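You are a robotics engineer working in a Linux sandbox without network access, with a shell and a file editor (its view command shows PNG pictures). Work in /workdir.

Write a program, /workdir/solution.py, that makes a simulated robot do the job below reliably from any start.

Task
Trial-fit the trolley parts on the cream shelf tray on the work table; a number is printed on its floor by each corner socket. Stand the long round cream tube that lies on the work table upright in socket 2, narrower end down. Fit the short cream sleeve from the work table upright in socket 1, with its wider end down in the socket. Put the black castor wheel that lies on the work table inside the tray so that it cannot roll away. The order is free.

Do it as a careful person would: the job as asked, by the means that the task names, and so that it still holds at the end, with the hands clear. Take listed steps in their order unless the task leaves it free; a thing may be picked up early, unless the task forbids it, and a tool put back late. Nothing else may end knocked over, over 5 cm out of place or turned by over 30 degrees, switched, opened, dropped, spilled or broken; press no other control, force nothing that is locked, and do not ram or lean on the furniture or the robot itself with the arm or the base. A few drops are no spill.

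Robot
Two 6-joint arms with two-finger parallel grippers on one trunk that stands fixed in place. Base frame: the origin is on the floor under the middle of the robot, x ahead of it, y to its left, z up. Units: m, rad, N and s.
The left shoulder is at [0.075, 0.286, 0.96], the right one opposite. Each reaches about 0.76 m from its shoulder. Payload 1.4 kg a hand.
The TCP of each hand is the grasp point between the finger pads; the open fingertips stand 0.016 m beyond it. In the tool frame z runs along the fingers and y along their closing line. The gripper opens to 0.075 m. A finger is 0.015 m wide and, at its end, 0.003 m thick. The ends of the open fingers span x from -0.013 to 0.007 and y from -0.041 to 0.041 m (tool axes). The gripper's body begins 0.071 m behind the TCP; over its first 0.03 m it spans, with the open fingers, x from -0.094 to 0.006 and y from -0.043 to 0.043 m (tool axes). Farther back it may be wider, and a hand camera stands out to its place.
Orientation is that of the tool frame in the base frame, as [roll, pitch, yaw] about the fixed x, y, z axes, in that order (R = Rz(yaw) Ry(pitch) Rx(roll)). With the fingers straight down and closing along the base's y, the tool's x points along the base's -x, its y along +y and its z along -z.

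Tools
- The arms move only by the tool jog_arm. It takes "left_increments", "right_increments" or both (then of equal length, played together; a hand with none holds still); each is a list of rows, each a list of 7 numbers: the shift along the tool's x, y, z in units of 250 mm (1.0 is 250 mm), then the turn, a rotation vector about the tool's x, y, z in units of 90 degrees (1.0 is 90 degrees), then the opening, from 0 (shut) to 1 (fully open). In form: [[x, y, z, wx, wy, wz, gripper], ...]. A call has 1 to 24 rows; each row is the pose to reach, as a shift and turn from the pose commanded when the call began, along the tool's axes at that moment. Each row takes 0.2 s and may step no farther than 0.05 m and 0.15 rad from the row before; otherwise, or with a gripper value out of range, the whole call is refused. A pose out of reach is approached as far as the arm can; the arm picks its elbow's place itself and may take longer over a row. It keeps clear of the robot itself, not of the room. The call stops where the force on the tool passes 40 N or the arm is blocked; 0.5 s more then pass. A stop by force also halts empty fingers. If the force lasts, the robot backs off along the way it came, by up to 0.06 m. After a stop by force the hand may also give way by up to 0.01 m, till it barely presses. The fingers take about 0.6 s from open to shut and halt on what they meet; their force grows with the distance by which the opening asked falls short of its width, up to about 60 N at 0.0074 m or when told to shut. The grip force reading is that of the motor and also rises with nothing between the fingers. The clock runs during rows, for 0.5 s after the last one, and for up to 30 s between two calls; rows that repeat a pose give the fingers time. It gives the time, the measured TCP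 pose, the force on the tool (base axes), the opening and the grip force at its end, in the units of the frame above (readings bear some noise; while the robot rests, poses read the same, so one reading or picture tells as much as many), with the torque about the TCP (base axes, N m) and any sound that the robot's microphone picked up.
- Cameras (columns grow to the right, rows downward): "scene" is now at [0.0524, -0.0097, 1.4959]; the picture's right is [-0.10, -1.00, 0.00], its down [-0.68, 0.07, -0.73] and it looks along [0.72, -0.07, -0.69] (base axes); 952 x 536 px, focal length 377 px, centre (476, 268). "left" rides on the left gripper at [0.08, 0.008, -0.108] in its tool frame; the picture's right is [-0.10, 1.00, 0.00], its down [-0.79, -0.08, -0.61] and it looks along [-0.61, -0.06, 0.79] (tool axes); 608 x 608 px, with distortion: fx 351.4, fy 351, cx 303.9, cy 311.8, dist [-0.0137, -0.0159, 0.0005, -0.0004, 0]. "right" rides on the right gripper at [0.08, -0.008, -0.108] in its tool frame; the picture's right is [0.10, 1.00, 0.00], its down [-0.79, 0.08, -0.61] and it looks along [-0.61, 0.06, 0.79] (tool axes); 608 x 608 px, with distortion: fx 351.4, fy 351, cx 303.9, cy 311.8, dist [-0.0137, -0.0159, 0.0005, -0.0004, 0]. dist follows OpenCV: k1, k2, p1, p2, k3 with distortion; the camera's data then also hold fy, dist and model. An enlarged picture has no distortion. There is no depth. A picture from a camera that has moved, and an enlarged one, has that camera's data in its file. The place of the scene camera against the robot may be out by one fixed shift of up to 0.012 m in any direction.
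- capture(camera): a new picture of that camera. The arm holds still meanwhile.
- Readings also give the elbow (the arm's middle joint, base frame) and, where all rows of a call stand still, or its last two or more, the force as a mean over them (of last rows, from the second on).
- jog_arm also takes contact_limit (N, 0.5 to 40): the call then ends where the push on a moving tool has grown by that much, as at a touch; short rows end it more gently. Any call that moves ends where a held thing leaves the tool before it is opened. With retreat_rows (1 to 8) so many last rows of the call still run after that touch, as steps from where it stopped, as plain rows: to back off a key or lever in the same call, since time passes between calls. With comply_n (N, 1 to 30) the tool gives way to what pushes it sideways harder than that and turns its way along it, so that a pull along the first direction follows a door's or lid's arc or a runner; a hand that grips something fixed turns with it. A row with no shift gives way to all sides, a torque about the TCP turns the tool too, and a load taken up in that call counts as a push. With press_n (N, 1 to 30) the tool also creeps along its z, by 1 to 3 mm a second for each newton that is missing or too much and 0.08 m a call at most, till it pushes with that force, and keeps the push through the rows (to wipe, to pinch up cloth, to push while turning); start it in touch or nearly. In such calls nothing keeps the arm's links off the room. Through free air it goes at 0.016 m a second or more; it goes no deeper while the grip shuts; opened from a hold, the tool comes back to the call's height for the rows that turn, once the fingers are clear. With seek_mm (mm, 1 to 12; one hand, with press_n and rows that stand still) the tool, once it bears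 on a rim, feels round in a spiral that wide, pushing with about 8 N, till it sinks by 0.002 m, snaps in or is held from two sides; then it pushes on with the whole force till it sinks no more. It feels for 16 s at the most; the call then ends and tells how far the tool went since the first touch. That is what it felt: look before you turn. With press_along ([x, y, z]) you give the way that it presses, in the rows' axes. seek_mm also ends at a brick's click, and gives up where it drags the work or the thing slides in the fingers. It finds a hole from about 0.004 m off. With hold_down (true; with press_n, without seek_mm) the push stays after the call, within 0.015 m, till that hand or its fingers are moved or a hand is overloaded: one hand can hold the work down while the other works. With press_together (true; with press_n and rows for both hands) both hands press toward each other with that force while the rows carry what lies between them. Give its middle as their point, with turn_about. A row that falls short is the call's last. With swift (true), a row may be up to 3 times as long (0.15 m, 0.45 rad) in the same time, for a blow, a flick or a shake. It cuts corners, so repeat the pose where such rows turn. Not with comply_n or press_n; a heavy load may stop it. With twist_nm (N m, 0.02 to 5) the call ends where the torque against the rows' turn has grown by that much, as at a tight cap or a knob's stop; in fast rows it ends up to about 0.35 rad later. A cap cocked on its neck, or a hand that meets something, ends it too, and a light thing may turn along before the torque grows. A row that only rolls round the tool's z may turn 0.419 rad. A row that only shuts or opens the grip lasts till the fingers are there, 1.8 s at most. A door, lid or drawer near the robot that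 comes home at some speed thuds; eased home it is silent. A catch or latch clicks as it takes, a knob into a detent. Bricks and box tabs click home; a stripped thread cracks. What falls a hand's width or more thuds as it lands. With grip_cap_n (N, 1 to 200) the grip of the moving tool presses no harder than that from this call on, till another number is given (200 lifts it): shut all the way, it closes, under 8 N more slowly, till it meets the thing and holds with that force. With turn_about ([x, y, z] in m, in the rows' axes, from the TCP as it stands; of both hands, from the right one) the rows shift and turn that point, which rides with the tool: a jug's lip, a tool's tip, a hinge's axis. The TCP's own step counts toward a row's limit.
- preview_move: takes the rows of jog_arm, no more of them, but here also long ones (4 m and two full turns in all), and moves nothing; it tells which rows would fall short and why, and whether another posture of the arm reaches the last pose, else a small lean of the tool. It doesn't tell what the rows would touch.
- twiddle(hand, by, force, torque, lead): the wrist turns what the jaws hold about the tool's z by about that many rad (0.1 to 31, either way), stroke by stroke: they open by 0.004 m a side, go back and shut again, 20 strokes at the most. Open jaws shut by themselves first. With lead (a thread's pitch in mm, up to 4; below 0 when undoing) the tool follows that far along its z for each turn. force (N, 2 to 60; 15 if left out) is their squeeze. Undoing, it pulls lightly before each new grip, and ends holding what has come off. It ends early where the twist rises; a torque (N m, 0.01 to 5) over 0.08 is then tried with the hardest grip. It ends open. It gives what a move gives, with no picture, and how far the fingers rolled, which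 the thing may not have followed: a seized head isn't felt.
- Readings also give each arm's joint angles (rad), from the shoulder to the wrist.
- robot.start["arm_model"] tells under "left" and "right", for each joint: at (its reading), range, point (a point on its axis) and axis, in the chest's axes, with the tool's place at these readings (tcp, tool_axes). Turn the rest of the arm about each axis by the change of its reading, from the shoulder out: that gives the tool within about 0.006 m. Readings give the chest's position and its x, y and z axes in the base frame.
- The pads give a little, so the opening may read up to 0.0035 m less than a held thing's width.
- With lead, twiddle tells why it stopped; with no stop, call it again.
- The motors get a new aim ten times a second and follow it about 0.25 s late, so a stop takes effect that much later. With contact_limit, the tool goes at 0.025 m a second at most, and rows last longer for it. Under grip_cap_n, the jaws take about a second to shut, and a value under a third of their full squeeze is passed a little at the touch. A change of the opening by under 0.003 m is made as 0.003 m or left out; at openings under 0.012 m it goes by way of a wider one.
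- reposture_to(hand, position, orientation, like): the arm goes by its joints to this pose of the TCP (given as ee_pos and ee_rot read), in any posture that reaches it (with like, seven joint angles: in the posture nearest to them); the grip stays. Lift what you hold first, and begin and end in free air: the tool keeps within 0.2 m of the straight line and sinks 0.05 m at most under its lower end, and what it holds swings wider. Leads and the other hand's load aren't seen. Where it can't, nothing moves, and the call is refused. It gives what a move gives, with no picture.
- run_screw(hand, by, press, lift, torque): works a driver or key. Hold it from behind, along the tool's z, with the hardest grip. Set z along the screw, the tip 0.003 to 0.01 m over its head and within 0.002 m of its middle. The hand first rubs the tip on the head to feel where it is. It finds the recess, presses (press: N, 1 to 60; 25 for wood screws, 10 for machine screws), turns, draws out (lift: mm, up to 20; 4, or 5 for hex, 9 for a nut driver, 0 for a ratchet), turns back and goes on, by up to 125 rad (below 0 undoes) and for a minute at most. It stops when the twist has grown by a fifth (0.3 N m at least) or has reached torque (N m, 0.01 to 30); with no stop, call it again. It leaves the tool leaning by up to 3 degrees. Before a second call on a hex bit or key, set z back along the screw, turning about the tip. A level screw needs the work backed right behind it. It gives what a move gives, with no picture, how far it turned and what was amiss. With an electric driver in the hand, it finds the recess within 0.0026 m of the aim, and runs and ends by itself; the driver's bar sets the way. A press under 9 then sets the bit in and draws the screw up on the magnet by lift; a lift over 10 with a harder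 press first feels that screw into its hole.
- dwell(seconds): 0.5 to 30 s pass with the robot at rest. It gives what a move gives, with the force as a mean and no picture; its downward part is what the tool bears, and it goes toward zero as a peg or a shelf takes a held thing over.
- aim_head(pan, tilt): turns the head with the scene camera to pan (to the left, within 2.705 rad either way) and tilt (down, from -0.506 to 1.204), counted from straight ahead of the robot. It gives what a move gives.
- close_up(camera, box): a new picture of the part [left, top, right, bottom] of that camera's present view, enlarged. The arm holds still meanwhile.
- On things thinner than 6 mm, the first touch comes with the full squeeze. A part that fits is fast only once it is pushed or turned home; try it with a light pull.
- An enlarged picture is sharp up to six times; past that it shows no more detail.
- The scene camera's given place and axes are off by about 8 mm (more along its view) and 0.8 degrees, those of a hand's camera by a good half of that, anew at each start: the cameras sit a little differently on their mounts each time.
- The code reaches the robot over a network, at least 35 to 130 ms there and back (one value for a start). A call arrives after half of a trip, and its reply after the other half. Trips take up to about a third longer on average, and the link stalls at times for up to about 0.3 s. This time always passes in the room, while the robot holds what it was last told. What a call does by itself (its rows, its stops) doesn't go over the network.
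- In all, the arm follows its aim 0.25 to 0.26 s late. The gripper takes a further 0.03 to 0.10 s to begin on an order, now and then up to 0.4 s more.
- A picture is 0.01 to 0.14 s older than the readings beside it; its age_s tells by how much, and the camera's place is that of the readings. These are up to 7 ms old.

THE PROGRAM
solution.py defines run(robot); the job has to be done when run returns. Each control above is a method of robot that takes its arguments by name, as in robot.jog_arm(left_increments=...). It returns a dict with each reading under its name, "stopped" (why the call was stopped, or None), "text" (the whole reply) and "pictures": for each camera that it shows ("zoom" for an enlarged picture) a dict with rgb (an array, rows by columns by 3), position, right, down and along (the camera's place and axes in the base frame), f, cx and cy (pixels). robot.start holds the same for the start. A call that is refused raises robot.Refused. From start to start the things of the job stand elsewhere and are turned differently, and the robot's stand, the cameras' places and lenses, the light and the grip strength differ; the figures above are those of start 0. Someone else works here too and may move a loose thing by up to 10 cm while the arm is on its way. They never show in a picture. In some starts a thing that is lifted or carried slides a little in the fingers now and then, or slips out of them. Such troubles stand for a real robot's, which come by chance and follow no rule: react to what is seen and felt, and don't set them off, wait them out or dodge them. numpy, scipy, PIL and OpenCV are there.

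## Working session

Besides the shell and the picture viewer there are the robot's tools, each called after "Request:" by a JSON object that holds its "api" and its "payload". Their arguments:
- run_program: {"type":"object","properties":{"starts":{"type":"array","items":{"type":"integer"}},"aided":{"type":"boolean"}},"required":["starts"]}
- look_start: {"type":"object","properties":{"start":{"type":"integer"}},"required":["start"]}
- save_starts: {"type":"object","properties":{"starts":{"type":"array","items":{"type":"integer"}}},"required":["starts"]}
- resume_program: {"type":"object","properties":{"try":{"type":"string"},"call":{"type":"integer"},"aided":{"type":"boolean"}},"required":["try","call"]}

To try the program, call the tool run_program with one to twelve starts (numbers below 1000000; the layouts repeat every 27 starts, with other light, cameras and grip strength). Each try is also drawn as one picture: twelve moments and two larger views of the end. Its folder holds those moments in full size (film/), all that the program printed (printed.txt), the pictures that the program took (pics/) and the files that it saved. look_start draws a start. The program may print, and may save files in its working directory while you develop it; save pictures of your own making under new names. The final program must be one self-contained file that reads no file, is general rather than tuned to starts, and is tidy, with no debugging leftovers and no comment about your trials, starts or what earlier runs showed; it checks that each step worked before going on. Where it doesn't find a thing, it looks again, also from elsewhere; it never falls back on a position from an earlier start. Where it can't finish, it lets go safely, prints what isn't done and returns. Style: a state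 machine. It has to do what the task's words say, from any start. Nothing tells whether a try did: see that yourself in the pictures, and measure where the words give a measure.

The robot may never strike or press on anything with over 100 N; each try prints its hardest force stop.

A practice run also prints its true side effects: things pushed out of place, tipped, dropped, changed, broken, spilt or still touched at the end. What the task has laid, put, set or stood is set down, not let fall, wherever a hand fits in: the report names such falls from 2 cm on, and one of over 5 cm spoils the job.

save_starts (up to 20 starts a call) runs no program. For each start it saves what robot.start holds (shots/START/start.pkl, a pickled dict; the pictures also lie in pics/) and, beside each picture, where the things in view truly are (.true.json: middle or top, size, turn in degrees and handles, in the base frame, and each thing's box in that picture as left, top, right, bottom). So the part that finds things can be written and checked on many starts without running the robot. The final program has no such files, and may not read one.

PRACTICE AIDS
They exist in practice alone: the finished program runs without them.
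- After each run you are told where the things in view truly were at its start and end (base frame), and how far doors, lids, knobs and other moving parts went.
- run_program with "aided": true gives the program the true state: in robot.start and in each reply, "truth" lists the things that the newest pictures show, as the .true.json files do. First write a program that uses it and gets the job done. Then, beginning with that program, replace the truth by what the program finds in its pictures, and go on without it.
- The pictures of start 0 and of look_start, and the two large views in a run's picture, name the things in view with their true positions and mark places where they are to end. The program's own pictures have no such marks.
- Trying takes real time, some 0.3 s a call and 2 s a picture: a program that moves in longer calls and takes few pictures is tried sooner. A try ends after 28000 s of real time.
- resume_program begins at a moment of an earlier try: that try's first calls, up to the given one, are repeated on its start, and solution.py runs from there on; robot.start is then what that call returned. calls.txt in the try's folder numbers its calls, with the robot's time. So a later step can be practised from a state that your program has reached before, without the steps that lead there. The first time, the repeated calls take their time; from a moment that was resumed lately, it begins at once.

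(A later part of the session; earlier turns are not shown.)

```bash
cd /workdir/dev && cat src/20_vision.py src/30_survey.py
```

```text
# ---------------------------------------------------------------- pictures and edge fitting

RAY_STEPS = np.geomspace(0.0006, 0.1, 22)
WINDOWS = (0.003, 0.002, 0.0012, 0.0008, 0.0005)  # how far edges are sought in each round of a fit
FINE_WINDOWS = (0.001, 0.0006, 0.0004, 0.0003, 0.0002)


class View:
    """One picture with the camera's geometry."""

    def __init__(self, picture):
        self.rgb = np.asarray(picture["rgb"])[..., :3].astype(np.float32)
        u, _, vt = np.linalg.svd(np.array([picture[k] for k in ("right", "down", "along")], float))
        self.axes = u @ vt
        self.eye = np.array(picture["position"], float)
        self.focal = np.array([picture["f"], picture.get("fy", picture["f"])], float)
        self.centre = np.array([picture["cx"], picture["cy"]], float) - 0.5
        self.dist = np.array(picture.get("dist", np.zeros(5)), float)
        self.size = np.array(self.rgb.shape[1::-1])
        self.cache = {}

    def shift_frame(self, old, new):
        """Move the camera as it goes along with a frame from one place to another."""
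        self.eye = new.world(old.local(self.eye))
        self.axes = self.axes @ old.rotation @ new.rotation.T
        return self

    @property
    def camera(self):
        return pose(self.eye, self.axes.T)

    def project(self, points):
        local = (np.asarray(points) - self.eye) @ self.axes.T
        flat = local[..., :2] / np.maximum(local[..., 2:], 1e-3)
        x, y = flat[..., 0], flat[..., 1]
        r2 = np.minimum(x * x + y * y, 2.0)
        k1, k2, p1, p2, k3 = self.dist
        gain = 1 + r2 * (k1 + r2 * (k2 + r2 * k3))
        bent = np.stack([x * gain + 2 * p1 * x * y + p2 * (r2 + 2 * x * x),
                         y * gain + 2 * p2 * x * y + p1 * (r2 + 2 * y * y)], -1)
        return bent * self.focal + self.centre

    def ray(self, pixel):
        """Direction through a pixel, scaled to unit depth."""
        flat = (np.asarray(pixel, float) - self.centre) / self.focal
        r2 = np.sum(flat * flat, -1, keepdims=True)
        flat = flat / (1 + r2 * (self.dist[0] + r2 * self.dist[1]))
        return flat @ self.axes[:2] + self.axes[2]

    def on_level(self, pixel, height):
        ray = self.ray(pixel)
        return self.eye + ray * ((height - self.eye[2]) / np.minimum(ray[..., 2:], -1e-3))

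    def depth(self, point):
        return (point - self.eye) @ self.axes[2]

    def pixels_per_metre(self, point):
        return self.focal[0] / max(self.depth(point), 0.03)

    def shows(self, points):
        pixels = self.project(points)
        return np.all((pixels >= 3) & (pixels < self.size - 3), -1) & (self.depth(points) > 0.02)

    def tones(self, blur):
        """Brightness and two colour differences, smoothed."""
        key = ("tones", round(blur, 1))
        if key not in self.cache:
            mix = np.array([[0.33, 0.5, 0.17], [0.8, 0.0, -0.8], [0.6, -0.6, 0.0]], np.float32)
            self.cache[key] = cv2.GaussianBlur(self.rgb @ mix.T, (0, 0), key[1])
        return self.cache[key]

    def edge_maps(self, step):
        """For 16 directions, how clearly an edge runs across them, on a grid of `step` pixels."""
        key = ("edges", step)
        if key not in self.cache:
            tones = self.tones(0.6 * step + 0.3)[::step, ::step]
            level = tones[..., :1] + 25
            gx = cv2.Sobel(tones, cv2.CV_32F, 1, 0, scale=0.125) / level
            gy = cv2.Sobel(tones, cv2.CV_32F, 0, 1, scale=0.125) / level
            whole = np.sqrt((gx * gx + gy * gy).sum(-1)) + 0.015
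            plain, rising = [], []
            for angle in np.arange(16) * np.pi / 8:
                across = gx * np.float32(np.cos(angle)) + gy * np.float32(np.sin(angle))
                size = np.sqrt((across * across).sum(-1))
                ahead, behind = (cv2.warpAffine(size, np.array([[1, 0, s * np.cos(angle)], [0, 1, s * np.sin(angle)]]),
                                                size.shape[::-1], borderMode=cv2.BORDER_REPLICATE) for s in (-2.5, 2.5))
                clear = np.maximum(size - 0.8 * np.minimum(ahead, behind), 0) / whole * (size / whole)
                plain.append(clear)
                rising.append(clear * (across[..., 0] > 0))
            self.cache[key] = plain, rising
        return self.cache[key]


class HandView(View):
    """A picture from a hand's camera in the tool frame; the gripper hides what lies behind it."""
    BODY = np.array(list(itertools.product((-0.094, 0.007), (-0.075, 0.075), (-0.06, -0.09))))

    def __init__(self, picture, camera, gap):
        super().__init__(picture)
        self.eye, self.axes, self.gap = camera.origin, camera.rotation.T, gap
        fingers = [np.vstack([outline, outline[[0, -1]] - 0.025 * UP]) for outline in Fingers(gap).outlines]
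        self.behind_fingers, self.behind_body = self.cover(fingers), self.cover([self.BODY])

    def cover(self, solids):
        mask = np.zeros(self.rgb.shape[:2], np.uint8)
        for corners in solids:
            hull = cv2.convexHull(self.project(corners).astype(np.int32))
            cv2.fillConvexPoly(mask, hull, 1)
            cv2.polylines(mask, [hull], True, 1, int(0.003 * self.pixels_per_metre(np.zeros(3))))
        return mask > 0

    def shows(self, points):
        u, v = np.clip(self.project(points), 0, self.size - 1).astype(int).T
        aside = np.abs(points[:, 1]) > self.gap / 2 - 0.003
        return super().shows(points) & ~self.behind_body[v, u] & ~(self.behind_fingers[v, u] & aside)


def sample(image, pixels):
    pixels = pixels.astype(np.float32)
    return cv2.remap(image, pixels[..., 0], pixels[..., 1], cv2.INTER_LINEAR, borderMode=cv2.BORDER_REPLICATE)


def visible_edges(view, body, blockers=()):
    """Edge points of a body that the camera can see: place, pixel, normal, polarity and group."""
    eye = body.local(view.eye)
    points, tangents, polarity, group = body.shape.edges(eye)
    points, tangents = body.world(points), tangents @ body.rotation.T
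    pixels = view.project(points)
    along = view.project(points + 1e-4 * tangents) - pixels
    length = np.linalg.norm(along, axis=1)
    keep = view.shows(points) & (length > 0.15e-4 * view.pixels_per_metre(body.origin))
    rays = points[:, None] + unit(view.eye - points)[:, None] * RAY_STEPS[:, None]
    keep &= body.distance(rays).min(1) > -2e-4
    for other in blockers:
        keep &= other.distance(rays).min(1) > 1e-3
    normals = np.stack([-along[:, 1], along[:, 0]], 1) / np.maximum(length, 1e-9)[:, None]
    return points[keep], pixels[keep], normals[keep], polarity[keep], group[keep]


def match(view, guesses, reach, blockers=(), grain=0.0015, level=False):
    """Slide the outline of each guess over the picture by up to `reach` metres; best first.

    A guess keeps its distance from the camera, or with `level` its height.
    """
    scale = view.pixels_per_metre(guesses[0].origin)
    step = max(1, round(scale * grain))
    n = int(np.ceil(reach * scale / step))
    maps = [[cv2.copyMakeBorder(m, n, n + 1, n, n + 1, cv2.BORDER_CONSTANT, value=0.15) for m in kind]
            for kind in view.edge_maps(step)]
    offsets = np.arange(-n, n + 1) / n
    pull = 0.04 * (offsets[:, None] ** 2 + offsets ** 2).astype(np.float32)
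    found = []
    for guess in guesses:
        points, pixels, normals, polarity, group = visible_edges(view, guess, blockers)
        if len(points) < 12:
            continue
        turn = np.arctan2(normals[:, 1], normals[:, 0]) + np.pi * (polarity < 0)
        bins = np.round(turn * 8 / np.pi).astype(int) % 16
        weights = 1 / np.sqrt(np.bincount(group)[group] + 4.0)
        total = np.zeros_like(pull)
        for (u, v), b, signed, w in zip(np.round(pixels / step).astype(int), bins, polarity != 0, weights):
            cv2.scaleAdd(maps[int(signed)][b][v:v + 2 * n + 1, u:u + 2 * n + 1], w, total, total)
        total = total / weights.sum() - pull
        v, u = np.unravel_index(total.argmax(), total.shape)
        middle = points.mean(0)
        pixel = view.project(middle) + step * np.array([u - n, v - n])
        there = view.on_level(pixel, middle[2]) if level else view.eye + view.ray(pixel) * view.depth(middle)
        found.append((float(total[v, u]), guess.moved(there - middle)))
    return [body for _, body in sorted(found, key=lambda item: -item[0])]


def find_edges(view, pixels, normals, polarity, window):
    """Offset along each normal to the likeliest edge within `window` pixels, and its contrast."""
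    blur = float(np.clip(window / 5, 0.7, 3.0))
    offsets = np.linspace(-1.3 * window - 1, 1.3 * window + 1, 41)
    spacing = offsets[1] - offsets[0]
    line = pixels[:, None] + normals[:, None] * offsets[:, None]
    tangent = normals[:, None, ::-1] * [1, -1]
    profile = sum(sample(view.tones(blur), line + t * tangent) for t in (-2.4, -1.2, 0, 1.2, 2.4)) / 5
    slope = np.gradient(profile, spacing, axis=1)
    size = np.linalg.norm(slope, axis=2)
    size = np.where(polarity[:, None] * slope[..., 0] < 0, 0.2 * size, size)
    peak = (size[:, 1:-1] >= size[:, :-2]) & (size[:, 1:-1] > size[:, 2:])
    rating = peak * size[:, 1:-1] * np.exp(-(offsets[1:-1] / window) ** 2)
    rows, best = np.arange(len(pixels)), rating.argmax(1) + 1
    before, at, after = (size[rows, best + d] for d in (-1, 0, 1))
    offset = offsets[best] + spacing * np.clip(0.5 * (before - after) / np.minimum(before - 2 * at + after, -1e-6), -1, 1)
    contrast = (rating.max(1) > 0) * (at - 0.7 * np.quantile(size, 0.25, axis=1))
    return offset, contrast * 2.5 * np.hypot(blur, 0.7) / (profile[rows, best, 0] + 25)


def fit(views, body, shift_sd, turn_sd, blockers=(), windows=WINDOWS):
    """Move a body until its edges lie on those in the pictures. Sets its `support` per edge group."""
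    prior = 1 / np.concatenate([np.broadcast_to(shift_sd, 3), np.broadcast_to(turn_sd, 3)]) ** 2
    travelled = np.zeros(6)
    for window in windows:
        rows = []
        for view in views:
            points, pixels, normals, polarity, group = visible_edges(view, body, blockers)
            if len(points) == 0:
                continue
            wide = max(max(window, 2 * body.shape.play) * view.pixels_per_metre(points.mean(0)), 1.5)
            offset, contrast = find_edges(view, pixels, normals, polarity, wide)
            slide = np.stack([np.sum((view.project(points + 1e-5 * e) - pixels) * normals, 1) for e in np.eye(3)], 1) / 1e-5
            jacobian = np.hstack([slide, np.cross(points - body.origin, slide)])
            rows.append((jacobian / wide, offset / wide, contrast, group))
        if not rows:
            break
        jacobian, offset, contrast, group = (np.concatenate(column) for column in zip(*rows))
        trust = contrast ** 2 / (contrast ** 2 + 1.5 * body.shape.faint ** 2)
        change = np.zeros(6)
        for width in (1.0, 0.6, 0.35, 0.25):
            miss = offset - jacobian @ change
            weight = trust / (1 + (miss / width) ** 2) / 0.7 ** 2
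            change = np.linalg.solve(jacobian.T @ (jacobian * weight[:, None]) + np.diag(prior),
                                     jacobian.T @ (weight * offset) - prior * travelled)
        travelled += change
        body = body.moved(change[:3], turn_by(change[3:]))
        hit = np.clip(contrast / body.shape.faint, 0, 1) ** 2 * np.exp(-((offset - jacobian @ change) / 0.5) ** 2)
        hit *= min(len(hit) / 60, 1)
        body.support = {int(g): float(hit[group == g].mean()) for g in np.unique(group) if (group == g).sum() >= 4}
    return body


def sharpened(views, body, blockers):
    """A found body fitted more finely to an enlarged picture."""
    return replace(fit(views, body, 0.003, 0.03, blockers, FINE_WINDOWS), support=body.support)


def best_of(bodies, least=0.0):
    return max((body for body in bodies if body and body.quality > least), key=lambda body: body.quality, default=None)


def locate(views, guesses, reach, shift_sd, turn_sd, blockers=(), tries=4, grain=0.0015, level=False):
    """Match the guesses in the first picture, fit the best of them to all pictures and return the winner, if any."""
    matches = match(views[0], guesses, reach, blockers, grain, level)[:tries]
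    return best_of(fit(views, body, shift_sd, turn_sd, blockers) for body in matches)


# ---------------------------------------------------------------- the survey with the head camera

CELL = 0.004
GRID = np.dstack([*np.meshgrid(np.arange(0.0, 1.3, CELL), np.arange(-1.0, 1.0, CELL))])
DIGIT_PLACE = np.array([0.131, 0.216, FLOOR - RIM])
DIGIT_STROKES = {  # in millimetres
    1: [(-4.5, 4.3), (0, 7.5), (0, -7.3), (-5, -7.3), (5.3, -7.3)],
    2: [(-4.3, 4), (-3, 6.8), (0, 7.5), (3.2, 6.6), (4.2, 4), (3, 1), (-4.5, -6), (-4.5, -7.3), (5, -7.3)],
    3: [(-4.3, 4.6), (-2.5, 7), (1, 7.4), (4, 5.5), (3.5, 2), (-0.5, 0.3), (3.8, -1.3), (4.5, -4.7), (2, -7.3),
        (-2, -7.3), (-4.7, -4.5)],
    4: [(3, -8), (3, 7.5), (1.5, 7.5), (-5.5, -3.5), (6, -3.5)],
}
REST_LEANS = {SLEEVE: (0, np.pi / 2, np.pi), CASTOR: (0, 0.25, 0.5, 0.8, 1.15, np.pi / 2)}
SEEN, SURE = 0.52, 0.68  # qualities from which a fit counts, and from which no better one is sought
NEARBY = np.hypot(GRID[..., 0], np.abs(GRID[..., 1]) - 0.3) < 1.0


def at_height(flat, height):
    return np.concatenate([flat, np.full((*flat.shape[:-1], 1), height)], -1)


def grown(mask, by):
    """A mask on the grid widened by `by` metres, or narrowed if that is negative."""
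    size = 2 * round(abs(by) / CELL) + 1
    kernel = cv2.getStructuringElement(cv2.MORPH_ELLIPSE, (size, size))
    return (cv2.dilate if by > 0 else cv2.erode)(mask.astype(np.uint8), kernel) > 0


def oblongs(evidence, length, width, count, least):
    """Middles and headings of the oblongs that the evidence on the grid fills best, with little around them."""
    half = np.ceil((np.hypot(length, width) / 2 + 0.03) / CELL)
    x, y = np.meshgrid(*[np.arange(-half, half + 1) * CELL] * 2)
    headings = circle(int(600 * abs(length - width)) + 2) / 2
    scores = []
    for heading in headings:
        c, s = np.cos(heading), np.sin(heading)
        beyond = np.maximum(np.abs(x * c + y * s) - length / 2, np.abs(y * c - x * s) - width / 2)
        inner, around = beyond < 0, (beyond > 0.012) & (beyond < 0.028)
        scores.append(cv2.filter2D(evidence.astype(np.float32), -1, inner / inner.sum() - around / around.sum()))
    best, which = np.max(scores, 0) * NEARBY, np.argmax(scores, 0)
    found = []
    while len(found) < count and best.max() > least:
        cell = np.unravel_index(best.argmax(), best.shape)
        found.append((GRID[cell], headings[which[cell]]))
        best[norm(GRID - GRID[cell]) < 0.05] = 0
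    return found


def digit_scores(view, tray, corner):
    """How like each digit the print by a socket is, whichever way up it stands."""
    span = np.arange(-36, 37) * 0.0005
    middle = DIGIT_PLACE * np.append(np.sign(Tray.CORNERS[corner, :2]), 1)
    points = tray.world(at_height(np.dstack(np.meshgrid(span, -span)), 0) + middle)
    ink = -sample(view.tones(1.0)[..., 0], view.project(points))
    scores = {}
    for digit, stroke in DIGIT_STROKES.items():
        drawn = np.zeros((45, 45), np.float32)
        cv2.polylines(drawn, [np.round(np.multiply(stroke, (2, -2)) + 22).astype(np.int32)], False, 1.0, 5)
        drawn = cv2.GaussianBlur(drawn, (0, 0), 1.0)
        scores[digit] = max(cv2.matchTemplate(ink, np.rot90(drawn, k).copy(), cv2.TM_CCOEFF_NORMED).max()
                            for k in range(4))
    return scores


class TopView:
    """A wide picture laid out on the grid, sorted by colour against the table's."""

    def __init__(self, view):
        points = at_height(GRID, TABLE + 0.02)
        logs = np.log(sample(cv2.GaussianBlur(view.rgb, (0, 0), 0.6), view.project(points)) + 6)
        shown = view.shows(points)
        ahead = shown & (np.abs(GRID[..., 0] - 0.55) < 0.3) & (np.abs(GRID[..., 1]) < 0.7)
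        tones = np.dstack([logs.mean(2), logs[..., 0] - logs[..., 2], logs[..., 1] - logs[..., 0]])
        light, warmth, green = np.moveaxis(tones - np.median(tones[ahead], 0), 2, 0)
        self.cream = shown & (((warmth > 0.09) & (warmth < 0.6) & (green > -0.25) & (light > -0.6)) | (light > 0.3))
        self.dark = grown(grown(shown & (light < -0.6), 0.008), -0.008)
        self.bare = shown & (np.abs(warmth) < 0.09) & (np.abs(green) < 0.09) & (np.abs(light) < 0.5)


@dataclass
class Scene:
    """What one survey found: the tray, the corner of each number, the parts, and the bare table on the grid."""
    tray: Body
    corners: dict
    parts: dict
    bare: np.ndarray

    def socket(self, number):
        return socket_of(self.tray, self.corners[number])

    def others(self, shape):
        return [self.tray] + [body for key, body in self.parts.items() if key is not shape]


class Surveyor:
    """Finds the tray, its numbers and the parts. The level tray also shows how the camera's mount is off."""

    def __init__(self, robot):
        self.robot = robot
        self.mount = self.wide = self.tray = self.corners = self.empty_tray = None
        self.zooms = {}

    def view(self, picture):
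        view = View(picture)
        return view.shift_frame(view.camera, self.mount.carried_by(view.camera)) if self.mount else view

    def zoom(self, point):
        half = np.array([80, 45])
        middle = np.clip(self.wide.project(point), half, self.wide.size - half - 1).astype(int)
        box = tuple(int(v) for v in (*(middle - half), *(middle + half)))
        if box not in self.zooms:
            self.zooms[box] = self.robot.close_up(camera="scene", box=list(box))["pictures"]["zoom"]
        return self.view(self.zooms[box])

    def survey(self, pan, tilt, expected):
        """Look at the table; `expected` tells where parts were last known to be. None if the tray isn't seen."""
        self.robot.aim_head(pan=pan, tilt=tilt)
        picture = self.robot.capture(camera="scene")["pictures"]["scene"]
        self.wide, self.zooms = self.view(picture), {}
        if not self.find_tray():
            return None
        self.wide = self.view(picture)
        top = TopView(self.wide)
        tray_area = self.tray_area()
        cream = (top.cream & ~tray_area) | (self.changes_on_tray() & tray_area & ~grown(top.dark, 0.012))
        parts = {}
        for shape, evidence in ((CASTOR, top.dark), (POST, cream), (SLEEVE, cream)):
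            if shape is SLEEVE and POST in parts:
                evidence = evidence & ~self.area_of(parts[POST], 0.006)
            body = self.find_part(shape, evidence, expected.get(shape), [self.tray, *parts.values()])
            if body:
                parts[shape] = body
        bare = top.bare | tray_area
        for body in parts.values():
            bare |= self.area_of(body, 0.02)
        return Scene(self.tray, self.corners, parts, grown(grown(bare, 0.008), -0.008))

    def find_tray(self):
        found = oblongs(TopView(self.wide).cream, 0.54, 0.37, 1, 0.4)
        if not found:
            return False
        (middle, heading), = found
        tray = Body(Tray(), np.append(middle, RIM), turn_about(2, heading - np.pi / 2))
        if self.tray and tray.rotation[:, 0] @ self.tray.rotation[:, 0] < 0:
            tray = tray.moved(0, turn_about(2, np.pi))
        views = [self.zoom(place - 0.015 * UP) for place in tray.world(Tray.CORNERS)]
        sockets = [locate([view], [socket_of(tray, i)], 0.05, 0.003, 0.005, level=True) for i, view in enumerate(views)]
        seen = [i for i, socket in enumerate(sockets) if socket and socket.quality > SEEN]
        if len(seen) < (2 if self.mount else 4):
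            return False
        slack = 0.05 if self.mount else 1.0
        spread = np.array([0.03, 0.03, 0.015 * slack, 0.02 * slack, 0.02 * slack, 0.1])
        bearings = unit(np.array([sockets[i].origin for i in seen]) - self.wide.eye)

        def misses(x):
            places = tray.moved(x[:3], turn_by(x[3:])).world(Tray.CORNERS[seen])
            return np.append((unit(places - self.wide.eye) - bearings) / 0.0005, x / spread)

        x = least_squares(misses, np.zeros(6), x_scale=spread).x
        tray = fit(views, tray.moved(x[:3], turn_by(x[3:])), spread[:3], spread[3:])
        if tray.quality < 0.4:
            return False
        if not self.corners and not self.read_numbers(views, tray):
            return False
        level = tray.moved(0, turn_onto(tray.axis, UP), None if self.mount else self.wide.eye)
        self.tray = level.moved((RIM - level.origin[2]) * UP)
        if not self.mount:
            given = self.wide.camera
            self.mount = given.inside(tray).carried_by(self.tray).inside(given)
        return True

    def read_numbers(self, views, tray):
        scores = [digit_scores(view, tray, corner) for corner, view in enumerate(views)]
        orders = sorted((sum(own[digit] for own, digit in zip(scores, order)), order)
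                        for order in itertools.permutations(DIGIT_STROKES))
        if orders[-1][0] > max(2.4, orders[-2][0] + 0.1):
            self.corners = {digit: corner for corner, digit in enumerate(orders[-1][1])}
        return bool(self.corners)

    def seen_at(self, height):
        """The points at a height that the camera sees in each cell of the grid."""
        rays = at_height(GRID, TABLE + 0.02) - self.wide.eye
        return self.wide.eye + rays * (height - self.wide.eye[2]) / rays[..., 2:]

    def tray_area(self):
        outlines = [Tray().outline(self.tray.local(self.seen_at(height))) for height in (TABLE, RIM)]
        return np.minimum(*outlines) < 0.026

    def area_of(self, body, margin):
        rays = unit(self.seen_at(TABLE) - self.wide.eye)
        gaps = [norm(np.cross(rays, ball - self.wide.eye)) for ball in body.world(body.shape.spine)]
        return np.min(gaps, 0) < body.shape.radius + margin

    def changes_on_tray(self):
        """Cells in which the fine shading differs from that in the first picture of the tray."""
        self.empty_tray = self.empty_tray or (self.wide, self.tray)
        points = self.tray.local(self.seen_at(TABLE + 0.03))
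        now, before = (np.log(sample(view.tones(0.8)[..., 0], view.project(tray.world(points))) + 6)
                       for view, tray in ((self.wide, self.tray), self.empty_tray))
        change = now - before
        change -= cv2.GaussianBlur(change, (0, 0), 0.04 / CELL)
        return grown(grown(np.abs(change) > 0.05, 0.016), -0.016)

    def find_part(self, shape, evidence, expected, blockers):
        best = None
        for bodies in self.sightings(shape, evidence, expected, blockers):
            best = best_of([best, *filter(self.rests, bodies)])
            log("   cand", shape.name, [(round(b.quality, 2), self.rests(b)) for b in sorted(bodies, key=lambda b: -b.quality)[:2]], lvl=2)  #DBG
            if best and best.quality > SURE:
                break
        return best_of([best], SEEN)

    def rests(self, body):
        """Whether a body touches the table or the tray without sinking into them."""
        skin = body.world(body.shape.skin)
        return -0.006 < min(self.tray.distance(skin).min(), skin[:, 2].min() - TABLE) < 0.01

    def sightings(self, shape, evidence, expected, blockers):
        """Fits where the part was last known, wherever the wide picture hints at it, and in its socket."""
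        if expected:
            yield self.examine([expected], blockers)
        size = (0.34, 0.036) if shape is POST else (0.045, 0.045)
        for middle, heading in oblongs(evidence, *size, 5, 0.2):
            spot = np.append(middle, TABLE + 0.02)
            if shape is POST:
                yield [body for turn in (0, np.pi) for body in self.examine(self.lying(spot, heading + turn), blockers)]
            else:
                yield self.examine(self.resting(shape, spot), blockers)
        if shape in SOCKET_NUMBER:
            yield self.examine([seated(shape, socket_of(self.tray, self.corners[SOCKET_NUMBER[shape]]))], blockers)

    def resting(self, shape, spot):
        """Guesses at a small part, in all the ways it can rest."""
        ground = ground_under(self.tray, spot)
        guesses = [Body(shape, spot * FLAT + (ground + rest_height(shape, lean)) * UP, leaning(heading, lean))
                   for lean in REST_LEANS[shape] for heading in circle(1 + int(24 * np.sin(lean)))]
        return [body.moved((spot - body.world(shape.spine).mean(0)) * FLAT) for body in guesses]

    def lying(self, spot, heading):
        """Guesses at the long tube, lying flat, propped up at one end, or across the tray's rim."""
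        guesses = []
        for slope, rise in ((0, 0), (-0.1, 0.017), (0.1, 0.017), (-0.2, 0.034), (0.2, 0.034), (0, 0.043)):
            middle = self.wide.on_level(self.wide.project(spot), spot[2] + rise)
            frames = leaning(heading + np.array([0, -0.03, 0.03]), np.pi / 2 - slope)
            guesses += [Body(POST, middle - POST.length / 2 * frame[:, 2], frame) for frame in frames]
        return guesses

    def examine(self, guesses, blockers):
        """Fit the likeliest guesses in an enlarged picture; for the long tube, in one of each end."""
        spine = guesses[0].world(guesses[0].shape.spine)
        if guesses[0].shape is not POST:
            view = self.zoom(spine.mean(0))
            matches = match(view, guesses, 0.035, blockers, level=True)[:8] + guesses[:1]
            return [fit([view], body, (0.01, 0.01, 0.003), 0.1, blockers) for body in matches]
        views = [self.zoom(end) for end in spine[[0, -1]]]
        matches = match(views[0], guesses, 0.05, blockers, level=True)[:4] + guesses[:1]
        return [fit(views, fit(views[:1], body, 0.01, 0.05, blockers), 0.01, 0.05, blockers, (0.008, 0.005, *WINDOWS))
                for body in matches]
```

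```bash
cd /workdir/dev && cat src/40_kinematics.py src/50_plan.py
```

```text
# ---------------------------------------------------------------- the arms' geometry

SHOULDER, UPPER_ARM, FOREARM, FOREARM_BEND, WRIST = 0.02, 0.264, 0.2523, 0.2402, 0.074
WRIST_TO_TCP = np.array([0.044, 0.0, 0.1663])
JOINT_LOW = np.array([-2.583, -1.536, 0.035, -1.536, 0.035, -2.059])
JOINT_HIGH = np.array([3.019, 2.059, 3.054, 1.536, 3.107, 2.059])
JOINT_PACE = np.array([17.0, 17.0, 12.0, 8.0, 8.0, 8.0])  # rows for each radian
JOINT_STIFFNESS = np.array([80.0, 80.0, 80.0, 10.0, 10.0, 10.0])  # N m for each radian
FULL_GAP = 0.075
# Balls (x, y, z, radius) in the tool frame that cover one finger, from its inner face, and the rest of the hand.
FINGER_BALLS = np.array([[3, 1, 12, 4], [-7, 1, 12, 4], [0, 3, -4, 5], [-15, 2, -4, 4], [-2, 6, -22, 7],
                         [-27, 3, -22, 5], [-5, 11, -42, 11], [-40, 6, -42, 7], [-8, 11, -64, 13],
                         [-58, 8, -64, 10]]) / 1000
HAND_BALLS = np.array([[-12, -27, -89, 18], [-12, 27, -89, 18], [-76, -27, -89, 18], [-76, 0, -89, 18],
                       [-76, 27, -89, 18], [-44, 0, -112, 41], [-44, 0, -166, 45], [45, 0, -128, 10],
                       [89, 0, -120, 24]]) / 1000


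def hand_balls(gap):
    fingers = FINGER_BALLS + [0, gap / 2, 0, 0]
    return np.vstack([fingers, fingers * [1, -1, 1, 1], HAND_BALLS])


def placed(points, origins, rotations):
    """Points (n, 3) of a frame, for many places of that frame."""
    return points @ np.swapaxes(rotations, -1, -2) + origins[..., None, :]


def pointing(heading, tilt):
    """Tool axes with the fingers leaning from straight down toward `heading`, and a level closing line."""
    return leaning(heading, np.pi - tilt)


class Linkage:
    """Forward and inverse kinematics of one arm, for many poses at once."""

    def __init__(self, name, side):
        self.name, self.side = name, side
        self.base = np.array([0.06, -0.3 * side, 0.96])
        heading = -1.8 * side
        self.rest = pose(self.base + turn_about(2, heading) @ [0.24, 0, 0.06], pointing(heading, 0.1))

    def forward(self, joints):
        """TCP, tool axes, and points along the forearm."""
        swing, shoulder, elbow, pitch, yaw, roll = np.moveaxis(joints, -1, 0)
        heading = self.side * swing
        hand = leaning(heading, shoulder + elbow + pitch)
        at_elbow = (self.base + SHOULDER * turn_about(2, heading)[..., 0]
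                    + UPPER_ARM * leaning(heading, shoulder)[..., 2])
        forearm = FOREARM * leaning(heading, shoulder + elbow - FOREARM_BEND)[..., 2]
        axes = hand @ turn_about(0, self.side * (yaw - np.pi / 2)) @ turn_about(2, self.side * roll)
        tcp = at_elbow + forearm + WRIST * hand[..., 2] + axes @ WRIST_TO_TCP
        return tcp, axes, at_elbow[..., None, :] + np.linspace(0, 1, 5)[:, None] * forearm[..., None, :]

    def solve(self, tcp, axes):
        """Joint angles, and the slack in metres that the reach and the joints' ranges leave."""
        x, y, z = np.moveaxis(tcp - axes @ WRIST_TO_TCP - self.base, -1, 0)
        heading = np.arctan2(y, x)
        c, s = np.cos(heading)[..., None], np.sin(heading)[..., None]
        outward, across = c * axes[..., 0, :] + s * axes[..., 1, :], c * axes[..., 1, :] - s * axes[..., 0, :]
        pitch = np.arctan2(outward[..., 2], axes[..., 2, 2]) % (2 * np.pi)
        yaw, roll = -np.arcsin(np.clip(across[..., 2], -1, 1)), np.arctan2(across[..., 0], across[..., 1])
        out, up = np.hypot(x, y) - SHOULDER - WRIST * np.sin(pitch), z - WRIST * np.cos(pitch)
        bend = np.arccos(np.clip((out ** 2 + up ** 2 - UPPER_ARM ** 2 - FOREARM ** 2) / (2 * UPPER_ARM * FOREARM), -1, 1))
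        shoulder = np.arctan2(out, up) - np.arctan2(FOREARM * np.sin(bend), UPPER_ARM + FOREARM * np.cos(bend))
        elbow = bend + FOREARM_BEND
        joints = np.stack([self.side * heading, shoulder, elbow, pitch - shoulder - elbow,
                           np.pi / 2 + self.side * yaw, self.side * roll], -1)
        in_range = np.minimum(joints - JOINT_LOW, JOINT_HIGH - joints).min(-1)
        limits = [UPPER_ARM + FOREARM - np.hypot(out, up), 0.12 * in_range, 0.12 * (1.15 - np.abs(yaw))]
        return joints, np.min(limits, 0)


LINKAGES = (Linkage("left", -1), Linkage("right", 1))


def room_around(points, obstacles):
    """Distance to the robot's own stand and to the obstacles."""
    x, y, z = np.moveaxis(points, -1, 0)
    plate = slab_distance(slab_distance(x - 0.155, np.abs(y) - 0.405), np.abs(z - 0.87) - 0.035)
    shoulders = slab_distance(np.hypot(x - 0.06, np.abs(y) - 0.3) - 0.06, np.abs(z - 0.95) - 0.07)
    column = slab_distance(np.hypot(x + 0.05, y) - 0.1, 0.85 - z)
    return np.min([plate, shoulders, column] + [body.distance(points) - body.shape.bulge for body in obstacles], 0)


def hand_room(tcp, axes, gap, obstacles):
    """Least clearance of the hand. The fingertips may come closer to the ground than to anything else."""
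    balls = hand_balls(gap)
    points = placed(balls[:, :3], tcp, axes)
    leeway = np.where(balls[:, 2] > -0.01, 0.012, 0.0)
    ground = ground_under(obstacles[0], points)
    walls = room_around(np.maximum(points, (ground + 0.02)[..., None] * UP + [-9, -9, 0]), obstacles)
    return (np.minimum(points[..., 2] - ground + leeway, walls) - balls[:, 3]).min(-1)


def route(linkage, start, end, gap, obstacles, held=None):
    """Tool poses along a way through joint space that keeps the arm and its load clear, or None."""
    def variants(here, other):
        yield linkage.solve(here.origin, here.rotation)[0]
        for rise, draw_in in ((0.06, 0), (0.12, 0), (0.08, 0.1), (0.2, 0.1)):
            origin = here.origin + rise * UP - draw_in * unit((here.origin - linkage.base) * FLAT)
            joints, slack = linkage.solve(origin, here.rotation)
            if slack > 0.005:
                yield joints
        yield np.append(linkage.solve(here.origin, here.rotation)[0][0], linkage.solve(other.origin, other.rotation)[0][1:])

    def room(joints):
        tcp, axes, forearm = linkage.forward(joints)
        least = np.minimum(hand_room(tcp, axes, gap, obstacles), room_around(forearm, obstacles).min(-1) - 0.045)
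        if held:
            load = placed(held.world(held.shape.spine), tcp, axes)
            to_arm = norm(load[:, :, None] - forearm[:, None]).min(-1) - 0.03
            around = np.min([room_around(load, obstacles), load[..., 2] - TABLE, to_arm], 0)
            least = np.minimum(least, around.min(-1) - held.shape.radius - held.shape.bulge)
        return least

    starts, ends = list(variants(start, end)), list(variants(end, start))
    wanted = min(0.035, 0.9 * room(np.array([starts[0], ends[0]])).min() - 0.002)
    ways = []
    for a, b in itertools.product(starts, ends):
        stops = [starts[0], a, b, ends[0]]
        legs = [np.linspace(p, q, int(np.ceil(np.abs(q - p) @ JOINT_PACE)) + 1)[1:] for p, q in zip(stops, stops[1:])]
        ways.append(np.vstack([*legs, ends[0]]))
    ways.sort(key=len)
    best, best_room = None, min(0.005, wanted - 0.005)
    for way in ways:
        least = room(way).min()
        if least > best_room:
            best, best_room = way, least
        if least >= wanted:
            break
    return None if best is None else [pose(*frame) for frame in zip(*linkage.forward(best)[:2])]


# ---------------------------------------------------------------- planning

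APPROACH = 0.08  # the hand comes and goes along its fingers over this length
LIFT = 0.08


def grasp_table(*rows):
    """Rows of: height on the part's axis, how far that lies beyond the TCP, tilt, cost, whether fit for the socket."""
    return np.array([(height, beyond, np.radians(tilt), cost, fits)
                     for height, beyond, tilts, cost, fits in rows for tilt in tilts])


GRASPS = {
    POST: grasp_table((0.064, 0, (66, 70), 0, True),
                      (0.08, 0, (66, 78, 90, 105, 120, 132, -66, -78, -90, -105), 0.5, False),
                      (0.15, 0, (66, 78, 90, 105, 120, 132, -66, -78, -90, -105, -120), 0.2, False)),
    SLEEVE: grasp_table((0.047, 0.008, (35, 45), 0, True), (0.047, 0.008, (54,), 0.2, True),
                        (0.047, 0.008, (8, 22), 0.6, True),
                        (0.02, 0, (75, 90, 105, 120, 135, 170, -75, -90, -105, -120), 0.3, False)),
    CASTOR: grasp_table((0, 0, (0, -15, 15), 0, True), (0, 0, (-30, 30), 0.3, True), (0, 0, (-45, 45, 55), 0.8, True)),
}


def grasp_gap(shape):
    return min(2 * shape.radius + 0.028, FULL_GAP)


@dataclass
class Move:
    """One pick with a fit or a setting down. `hold` is the tool's pose in the frame of the part."""
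    arm: int
    grasp: int
    part: Body
    target: Body
    hold_at_part: Body
    hold_at_target: Body
    fits: bool


class Places:
    """Many places of one part, with the cost of holding it there by each arm in each grasp."""

    def __init__(self, shape, origins, headings, lean, obstacles, need, extra=0.0, upward=LIFT, spins=None, failed=()):
        self.shape, self.origins = shape, np.reshape(origins, (-1, 3))
        self.frames = leaning(np.zeros(len(self.origins)) + headings, lean)
        if spins is None:
            spins = circle(24 if np.sin(lean) < 0.2 else 2)
        heights, beyond, tilts, costs, _ = GRASPS[shape].T
        self.hold_axes = pointing(spins, tilts[:, None])
        self.hold_points = heights[:, None, None] * UP - beyond[:, None, None] * self.hold_axes[..., 2]
        palm = placed(HAND_BALLS[:, :3], self.hold_points[:, 0], self.hold_axes[:, 0])
        clear = (shape.distance(palm) - HAND_BALLS[:, 3]).min(1) > 0.002
        axes = self.frames[:, None, None] @ self.hold_axes
        tcp = self.origins[:, None, None] + np.einsum("pij,gsj->pgsi", self.frames, self.hold_points)
        usable = np.nonzero((axes[..., 2, 2] < -0.3) & clear[:, None])
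        cost = np.full((len(LINKAGES), *axes.shape[:3]), np.inf)
        for arm, linkage in enumerate(LINKAGES):
            cost[arm][usable] = strain(linkage, tcp[usable], axes[usable], grasp_gap(shape), obstacles, need, upward)
        for tool in failed:
            alike = np.abs(axes[..., 1] @ tool.rotation[:, 1]) * (axes[..., 2] @ tool.axis)
            cost += 1.5 * np.exp((alike - 1) / 0.08) * (norm(tcp - tool.origin) < 0.02)
        self.spin = cost.argmin(3).transpose(1, 0, 2)
        self.cost = cost.min(3).transpose(1, 0, 2) + costs + np.reshape(extra, (-1, 1, 1))

    def body(self, index):
        return Body(self.shape, self.origins[index], self.frames[index])

    def hold(self, index, arm, grasp):
        spin = self.spin[index, arm, grasp]
        return pose(self.hold_points[grasp, spin], self.hold_axes[grasp, spin])


def strain(linkage, tcp, axes, gap, obstacles, need, upward):
    """Cost of working at each tool pose; infinite where slack or room fall short of `need`."""
    cost = np.full(len(tcp), np.inf)
    joints, slack = linkage.solve(tcp, axes)
    index = np.flatnonzero(slack > need)
    tcp, axes, joints, slack = tcp[index], axes[index], joints[index], slack[index]
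    back = tcp - APPROACH * axes[..., 2]
    nearby = np.minimum(linkage.solve(back, axes)[1], linkage.solve(tcp + upward * UP, axes)[1])
    slack = np.minimum(slack, nearby + 0.008)
    room = np.min([hand_room(point, axes, gap, obstacles) for point in (tcp, (2 * tcp + back) / 3, back)], 0)
    awkward = 0.2 * (joints[:, 4] - np.pi / 2) ** 2 + 0.05 * joints[:, 5] ** 2 + 3 * axes[:, 2, 1] ** 2
    value = 0.015 / np.maximum(slack, 1e-3) + np.exp(-np.minimum(room, 0.05) / 0.008) + awkward
    cost[index] = np.where((slack > need) & (room > need - 0.014), value, np.inf)
    return cost


class Planner:
    """Finds how to bring a part to its goal, setting it down on the way where one grasp or arm can't do it."""
    NEED, NEED_AHEAD, NEED_AT_WORST = 0.016, 0.024, 0.008

    def __init__(self, scene, failed=()):
        self.scene, self.failed = scene, failed
        self.free = cv2.distanceTransform(scene.bare.astype(np.uint8), cv2.DIST_L2, 5) * CELL

    def resting_places(self, shape, lean, in_tray_only=False):
        """Places all over the table and the tray's floor where the part has room to lie."""
        spots = np.array(list(itertools.product(np.arange(0.18, 0.75, 0.035), np.arange(-0.63, 0.64, 0.035))))
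        headings = circle(24 if shape is POST else 12 if lean > 0.1 else 1)
        spots, headings = np.repeat(spots, len(headings), 0), np.tile(headings, len(spots))
        tray, origins = self.scene.tray, at_height(spots, rest_height(shape, lean))
        origins[:, 2] += ground_under(tray, origins)
        balls = placed(shape.spine, origins, leaning(headings, lean))
        outline = Tray().outline(tray.local(balls))
        others = self.scene.others(shape)
        around = [np.abs(outline - Tray.WALL) - 0.02, room_around(at_height(balls[..., :2], 0.87), []),
                  sample(self.free, (balls[..., :2] - GRID[0, 0]) / CELL) - 0.02]
        around += [body.distance(balls) - body.shape.bulge for body in others[1:]]
        room = np.min(around, 0).min(1) - shape.radius - shape.bulge
        keep = (room > 0.012) & ((outline[:, 0] < 0) | (not in_tray_only))
        extra = 2 * np.exp(-room / 0.015) + 1.5 * norm(origins - self.scene.parts[shape].origin)
        if in_tray_only:
            extra += sum(np.exp(-norm(origins - self.scene.socket(n).origin) / 0.1) for n in SOCKET_NUMBER.values())
        if shape is SLEEVE and lean > 0:
            extra += 2
        return Places(shape, origins[keep], headings[keep], lean, others, self.NEED_AHEAD, extra[keep])

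    def starts(self, shape, need):
        """The part where it is. A castor is taken beside its stem: across the tread, or by the faces if on its wheels."""
        part = self.scene.parts[shape]
        heading, lean, spins = part.heading, part.lean, None
        if shape is CASTOR and np.sin(lean) > 0.2:
            spins = np.add.outer([0, np.pi], [0, -0.3, 0.3]).ravel()
            if lean > 1.1:
                heading, lean = heading + np.pi / 2, 0
        return Places(shape, part.origin, heading, lean, self.scene.others(shape), need, spins=spins, failed=self.failed)

    def goals(self, shape, need, tray_shift=0.0):
        if shape is CASTOR:
            return self.resting_places(shape, 0, True)
        seat = seated(shape, self.scene.socket(SOCKET_NUMBER[shape])).origin + tray_shift
        obstacles = [body.moved(tray_shift * self.rides(body)) for body in self.scene.others(shape)]
        places = Places(shape, seat, 0, 0, obstacles, need, upward=0.055)
        places.cost += np.where(GRASPS[shape][:, -1] > 0, 0, np.inf)
        return places

    def rides(self, body):
        return Tray().outline(self.scene.tray.local(body.origin)) < 0.01

    def stages(self, shape):
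        leans = {POST: (np.pi / 2,), SLEEVE: (0, np.pi / 2), CASTOR: (0,)}[shape]
        return [self.resting_places(shape, lean) for lean in leans]

    def can_fit(self, shape, need, tray_shift=0.0):
        return np.isfinite(self.goals(shape, need, tray_shift).cost).any()

    def next_move(self, shape):
        """The first move of the shortest sequence that brings the part to its goal, or None."""
        goals, stages = self.goals(shape, self.NEED), None
        for need in (self.NEED, self.NEED_AT_WORST):
            here = self.starts(shape, need)
            targets = [(goals, goals.cost)]
            for depth in range(3):
                onward = [cost.min(0, initial=np.inf) for _, cost in targets]
                totals = np.array(onward) + here.cost[0]
                if np.isfinite(totals).any():
                    group, arm, grasp = np.unravel_index(totals.argmin(), totals.shape)
                    places, cost = targets[group]
                    index = cost[:, arm, grasp].argmin()
                    return Move(arm, grasp, here.body(0), places.body(index), here.hold(0, arm, grasp),
                                places.hold(index, arm, grasp), depth == 0 and shape is not CASTOR)
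                stages = stages or self.stages(shape)
                targets = [(places, places.cost + (places.cost + np.min(onward, 0)).min((1, 2), keepdims=True))
                           for places in stages]
        return None

    def put_aside(self, move):
        """The same move, but ending at the best place where the part can be set down; None if there is none."""
        options = [(cost, index, places) for places in self.stages(move.part.shape)
                   for index, cost in enumerate(places.cost[:, move.arm, move.grasp]) if np.isfinite(cost)]
        if not options:
            return None
        _, index, places = min(options, key=lambda option: option[0])
        return replace(move, target=places.body(index), fits=False,
                       hold_at_target=places.hold(index, move.arm, move.grasp))

    def tray_shifts(self, shapes, pulled):
        """Shifts of the tray after which these parts can be fitted, those that leave it nearest its place first."""
        tray = self.scene.tray
        ways = [way for way in np.vstack([tray.rotation.T[:2], -tray.rotation.T[:2]]) if way @ tray.origin < 0]
        loose = [body for body in self.scene.parts.values() if not self.rides(body)]
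        corners = tray.world(Tray.CORNERS)
        for offset in [np.zeros(3)] + [length * way for length in np.arange(0.01, 0.125, 0.01) for way in ways]:
            shift = offset - pulled
            clear = all(tray.moved(shift).distance(body.world(body.shape.spine)).min() > body.shape.radius + 0.004
                        and not self.rides(body.moved(-shift)) for body in loose)
            on_table = (sample(self.free, ((corners + shift)[None, :, :2] - GRID[0, 0]) / CELL) > 0).sum() >= 3
            if clear and on_table and all(self.can_fit(shape, self.NEED + 0.006, shift) for shape in shapes):
                yield shift

    def tray_grip(self, shift):
        """The arm and tool pose for sliding the tray by one of its walls, or None."""
        tray, options = self.scene.tray, []
        for normal, along, tilt, lean in itertools.product((0, 1), (0, -0.05, 0.05), (0, -0.3, 0.3), (0, 0.25)):
            for side, flip in itertools.product((-1, 1), (0, np.pi)):
                place = side * (Tray.CORNERS[2, normal] + Tray.WALL) * np.eye(3)[normal] + along * np.eye(3)[1 - normal]
                tcp = tray.world(place - 0.007 * UP)
                axes = tray.rotation @ pointing((1 - normal) * np.pi / 2 + flip, tilt)
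                axes = turn_by(lean * unit(np.cross(tcp - LINKAGES[0].base * [1, 0, 1], UP))) @ axes
                off_line = norm(np.cross(tcp - tray.origin, unit(shift)))
                for arm, linkage in enumerate(LINKAGES):
                    costs = strain(linkage, np.array([tcp, tcp + shift]), np.array([axes, axes]), 0.05,
                                   [tray.moved(-UP), *self.scene.parts.values()], self.NEED, 0.0)
                    options.append((costs.sum() + 25 * off_line + abs(tilt), arm, pose(tcp, axes)))
        cost, arm, tool = min(options, key=lambda option: option[0])
        return (arm, tool) if np.isfinite(cost) else None
```

```bash
cd /workdir/dev && cat src/60_arm.py
```

```text
# ---------------------------------------------------------------- moving and looking with one arm

MOST_SKEW = 0.22
RUN_UP = 0.04


class Trouble(Exception):
    """A step didn't go as planned."""


class Arm:
    """One arm. Its hand is turned from its readings by `skew`, which is learnt from things of known direction."""

    def __init__(self, robot, linkage):
        self.robot, self.linkage, self.name = robot, linkage, linkage.name
        self.readings = robot.start
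        self.skew = np.eye(3)
        self.opening = self.width
        self.held = None  # the part in the fingers, in the tool frame
        self.height_error = 0.0  # how much higher than the survey the readings had it when it was picked up
        picture = robot.start["pictures"][self.name]
        self.camera = View(picture).camera.inside(self.reading)
        self.calibrated, self.last_view = False, None
        self.calibrate(picture)

    @property
    def width(self):
        return self.readings[f"{self.name}_width"]

    @property
    def reading(self):
        turn = Rotation.from_euler("xyz", self.readings[f"{self.name}_ee_rot"])
        return pose(self.readings[f"{self.name}_ee_pos"], turn.as_matrix())

    @property
    def tool(self):
        return pose(np.zeros(3), self.skew).carried_by(self.reading)

    def as_read(self, tool):
        return pose(tool.origin, tool.rotation @ self.skew.T)

    def calibrate(self, picture):
        """Find the camera's true place on the hand from the outline of the open fingers."""
        view = View(picture)
        view.shift_frame(view.camera, self.camera)
        guesses = [Body(Fingers(self.width), d * view.axes[2], np.eye(3)) for d in (0, -0.007, 0.007, -0.014, 0.014)]
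        fingers = best_of([locate([view], guesses, 0.018, 0.006, 0.001, tries=3, grain=0.001)], 0.7)
        if fingers:
            self.camera, self.calibrated = self.camera.inside(fingers), True
        log("calib", self.name, fingers and (mm(fingers.origin), round(fingers.quality, 2)))  #DBG

    def follow(self, poses):
        """Pass through poses, given as the readings would show them."""
        start = self.reading
        grip = float(np.clip(self.opening / FULL_GAP, 0, 1))
        for first in range(0, len(poses), 24):
            steps = [place.inside(start) for place in poses[first:first + 24]]
            rows = [[*(step.origin / 0.25).tolist(), *(turn_vector(step.rotation) * 2 / np.pi).tolist(), grip]
                    for step in steps]
            self.readings = self.robot.jog_arm(**{f"{self.name}_increments": rows})
            log("   jog", len(rows), mm(poses[first + len(steps) - 1].origin - start.origin), "miss", mm(self.reading.origin - poses[first + len(steps) - 1].origin), self.readings[self.name + "_contact_force"], lvl=2)  #DBG
            if self.held and self.width < self.held.shape.radius:
                shape, self.held = self.held.shape, None
                raise Trouble(f"the {shape.name} left the fingers")
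            if self.readings["stopped"]:
                raise Trouble(f"the {self.name} arm was stopped: {self.readings['stopped']}")
            start = poses[first + len(steps) - 1]

    def line_to(self, tool, pace=0.012):
        start = self.reading
        step = self.as_read(tool).inside(start)
        turn = turn_vector(step.rotation)
        count = int(max(norm(step.origin) / pace, norm(turn) / 0.06)) + 1
        shares = [*(np.arange(1, count + 1) / count), 1.0]
        return [pose(share * step.origin, turn_by(share * turn)).carried_by(start) for share in shares]

    def glide(self, tool, pace=0.012):
        """Go straight to a pose and come to rest."""
        self.follow(self.line_to(tool, pace))

    def come_down(self, tool, beyond=0.0):
        """Reach a pose, or go `beyond` it, in one descent, which takes up the joints' friction alike each time."""
        heights = [*np.linspace(RUN_UP, -beyond, round((RUN_UP + beyond) / 0.005) + 1)[1:], -beyond]
        self.follow(self.line_to(tool.moved(RUN_UP * UP)) + [self.as_read(tool.moved(h * UP)) for h in heights])

    def lower(self, depth, most_lag):
        """Go down by `depth`, or until the hand lags too far behind its orders. Returns how far it went and the lag."""
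        top, gone, lag = self.tool.origin[2], 0.0, 0.0
        while gone < depth - 0.0025 and lag < most_lag:
            step, before = min(depth - gone, 0.008), gone
            self.shift(-step * UP, 0.003)
            gone = top - self.tool.origin[2]
            lag = max(lag + step - (gone - before), 0)
            log("   lower", mm([depth, gone, lag]), lvl=2)  #DBG
        return gone, lag

    def press(self, force):
        """Push straight down and ease off. Each joint is sent as far past its place as that force bends it back."""
        here = self.reading
        joints = self.linkage.solve(here.origin, here.rotation)[0]
        levers = (self.linkage.forward(joints + 1e-5 * np.eye(6))[0] - here.origin)[:, 2] / 1e-5
        shares = np.concatenate([np.arange(1, 11) / 10, [1, 1, 1], np.arange(9, -1, -1) / 10, [0]])
        tcp, axes, _ = self.linkage.forward(joints - shares[:, None] * force * levers / JOINT_STIFFNESS)
        tcp[-2:] -= 0.004 * UP
        self.follow([pose(*frame) for frame in zip(tcp, axes)])

    def settle(self, tool, within=0.003):
        """Glide to a pose, again if the soft joints leave the hand short of it."""
        for _ in range(3):
            self.glide(tool)
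            if norm(self.tool.origin - tool.origin) < within:
                break

    def shift(self, by, pace=0.012):
        self.glide(self.tool.moved(by), pace)

    def travel(self, tool, obstacles):
        held = self.held and self.held.carried_by(pose(np.zeros(3), self.skew))
        way = route(self.linkage, self.reading, self.as_read(tool), max(self.width, self.opening), obstacles, held)
        if way is None:
            raise Trouble(f"the {self.name} arm has no clear way")
        self.follow(way)

    def set_opening(self, opening):
        self.opening = opening
        self.follow([self.reading])

    def look(self):
        picture = self.robot.capture(camera=self.name)["pictures"][self.name]
        if not self.calibrated and self.opening > 0:
            self.calibrate(picture)
        self.last_view = HandView(picture, self.camera, self.width)
        return self.last_view

    def look_closely(self, view, place):
        """An enlarged picture around a place in the base frame."""
        point = self.tool.local(place)
        half = 0.03 * view.pixels_per_metre(point)
        middle = np.clip(view.project(point), half, view.size - half - 1)
        reply = self.robot.close_up(camera=self.name, box=[int(v) for v in (*(middle - half), *(middle + half))])
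        return HandView(reply["pictures"]["zoom"], self.camera, self.width)

    def sight(self, view, body, reach, blockers=(), close=None):
        """Find a thing whose direction is known near where it is expected, and learn the skew from it."""
        tool = self.tool
        expected = body.inside(tool)
        blockers = [self.held] * bool(self.held) + [other.inside(tool) for other in blockers]
        wide = reach > 0.02
        across = np.linalg.svd(expected.axis[None])[2][1:]
        turns = [turn_by(np.array(pair) @ across) for pair in itertools.product((0, -0.08, 0.08)[:1 + 2 * wide], repeat=2)]
        about = expected.world(np.clip(expected.local(np.zeros(3))[2], 0, getattr(body.shape, "length", 0)) * UP)
        guesses = [expected.moved(depth * reach * unit(about - view.eye), turn, about)
                   for turn in turns for depth in (0, -0.25, 0.25, -0.5, 0.5)]
        found = locate([view], guesses, reach, 0.01, 0.06, blockers, tries=6 if wide else 3)
        snap(view, [found], blockers)  #DBG
        log("  sight", type(body.shape).__name__, found and (round(found.quality, 2), mm(found.origin - expected.origin), deg(np.cross(expected.axis, found.axis))))  #DBG
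        if not found or found.quality < SEEN - 0.05:
            return None
        if close:
            found = sharpened([close], found, blockers)
            snap(close, [found], blockers)  #DBG
        skew = self.skew @ turn_onto(found.axis, expected.axis)
        if norm(turn_vector(skew)) > MOST_SKEW:
            return None
        if body.shape is not CASTOR:
            self.skew = skew
        return Body(body.shape, self.tool.world(found.origin), body.rotation, found.support)

    def check_held(self, view, blockers=(), close=None):
        """Measure how a tube sits in the fingers, searching more widely if it has slid. False if it can't be made out."""
        blockers = [other.inside(self.tool) for other in blockers]
        slack = (0.005, 0.002, 0.005), (0.02, 0.06, 0.02)
        found = fit([view], self.held, *slack, blockers, WINDOWS[2:])
        if found.quality < SURE:
            guesses = [self.held.moved(0, turn_about(1, turn), np.zeros(3)) for turn in np.arange(-6, 7) * 0.07]
            found = best_of([found, locate([view], guesses, 0.03, *slack, blockers)])
        snap(view, [found], blockers)  #DBG
        log("  held", found and (round(found.quality, 2), mm(found.origin), deg(np.cross(self.held.axis, found.axis))), self.width)  #DBG
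        if not found or found.quality < SEEN:
            return False
        self.held = sharpened([close, view], found, blockers) if close else found
        return True

    def share_in_view(self, body, tool):
        """How much of a thing's outline the camera would see from a tool pose, even if it lay a little elsewhere."""
        view, near = self.last_view, body.inside(tool)
        shifts = 0.012 * np.vstack([np.eye(3), -np.eye(3)])
        return np.mean([len(visible_edges(view, near.moved(shift), [self.held])[0]) for shift in shifts])

    def depth_in(self, socket):
        """How deep the held tube stands in its socket, or None if that can't be made out."""
        view, near = self.look(), socket.inside(self.tool)
        close = self.look_closely(view, socket.origin)
        self.check_held(view, [socket], close)
        turn = turn_onto(near.axis, self.held.axis)
        guess = Body(socket.shape, self.held.world(SNUG_DEPTH * UP), turn @ near.rotation)
        found = fit([view, close], guess, 0.004, 0.03, [self.held], (0.004, *WINDOWS))
        found = sharpened([close], found, [self.held])
        snap(close, [found], [self.held])  #DBG
        log("  depth", round(found.quality, 2), mm(self.held.local(found.origin)), "radial", mm((self.held.origin - found.origin) @ np.cross([0, 1, 0], self.held.axis)), "by readings", mm(self.held.local(near.origin)), "true", true_depth(self.held.shape))  #DBG
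        return self.held.local(found.origin)[2] if found.quality > 0.35 else None

    def pose_for(self, target, hold):
        """The tool pose near `hold` on the target that puts the held part on the target."""
        axes = hold.carried_by(target).rotation
        axes = turn_onto(axes @ self.held.axis, target.axis) @ axes
        return pose(target.origin - axes @ self.held.origin, axes)
```

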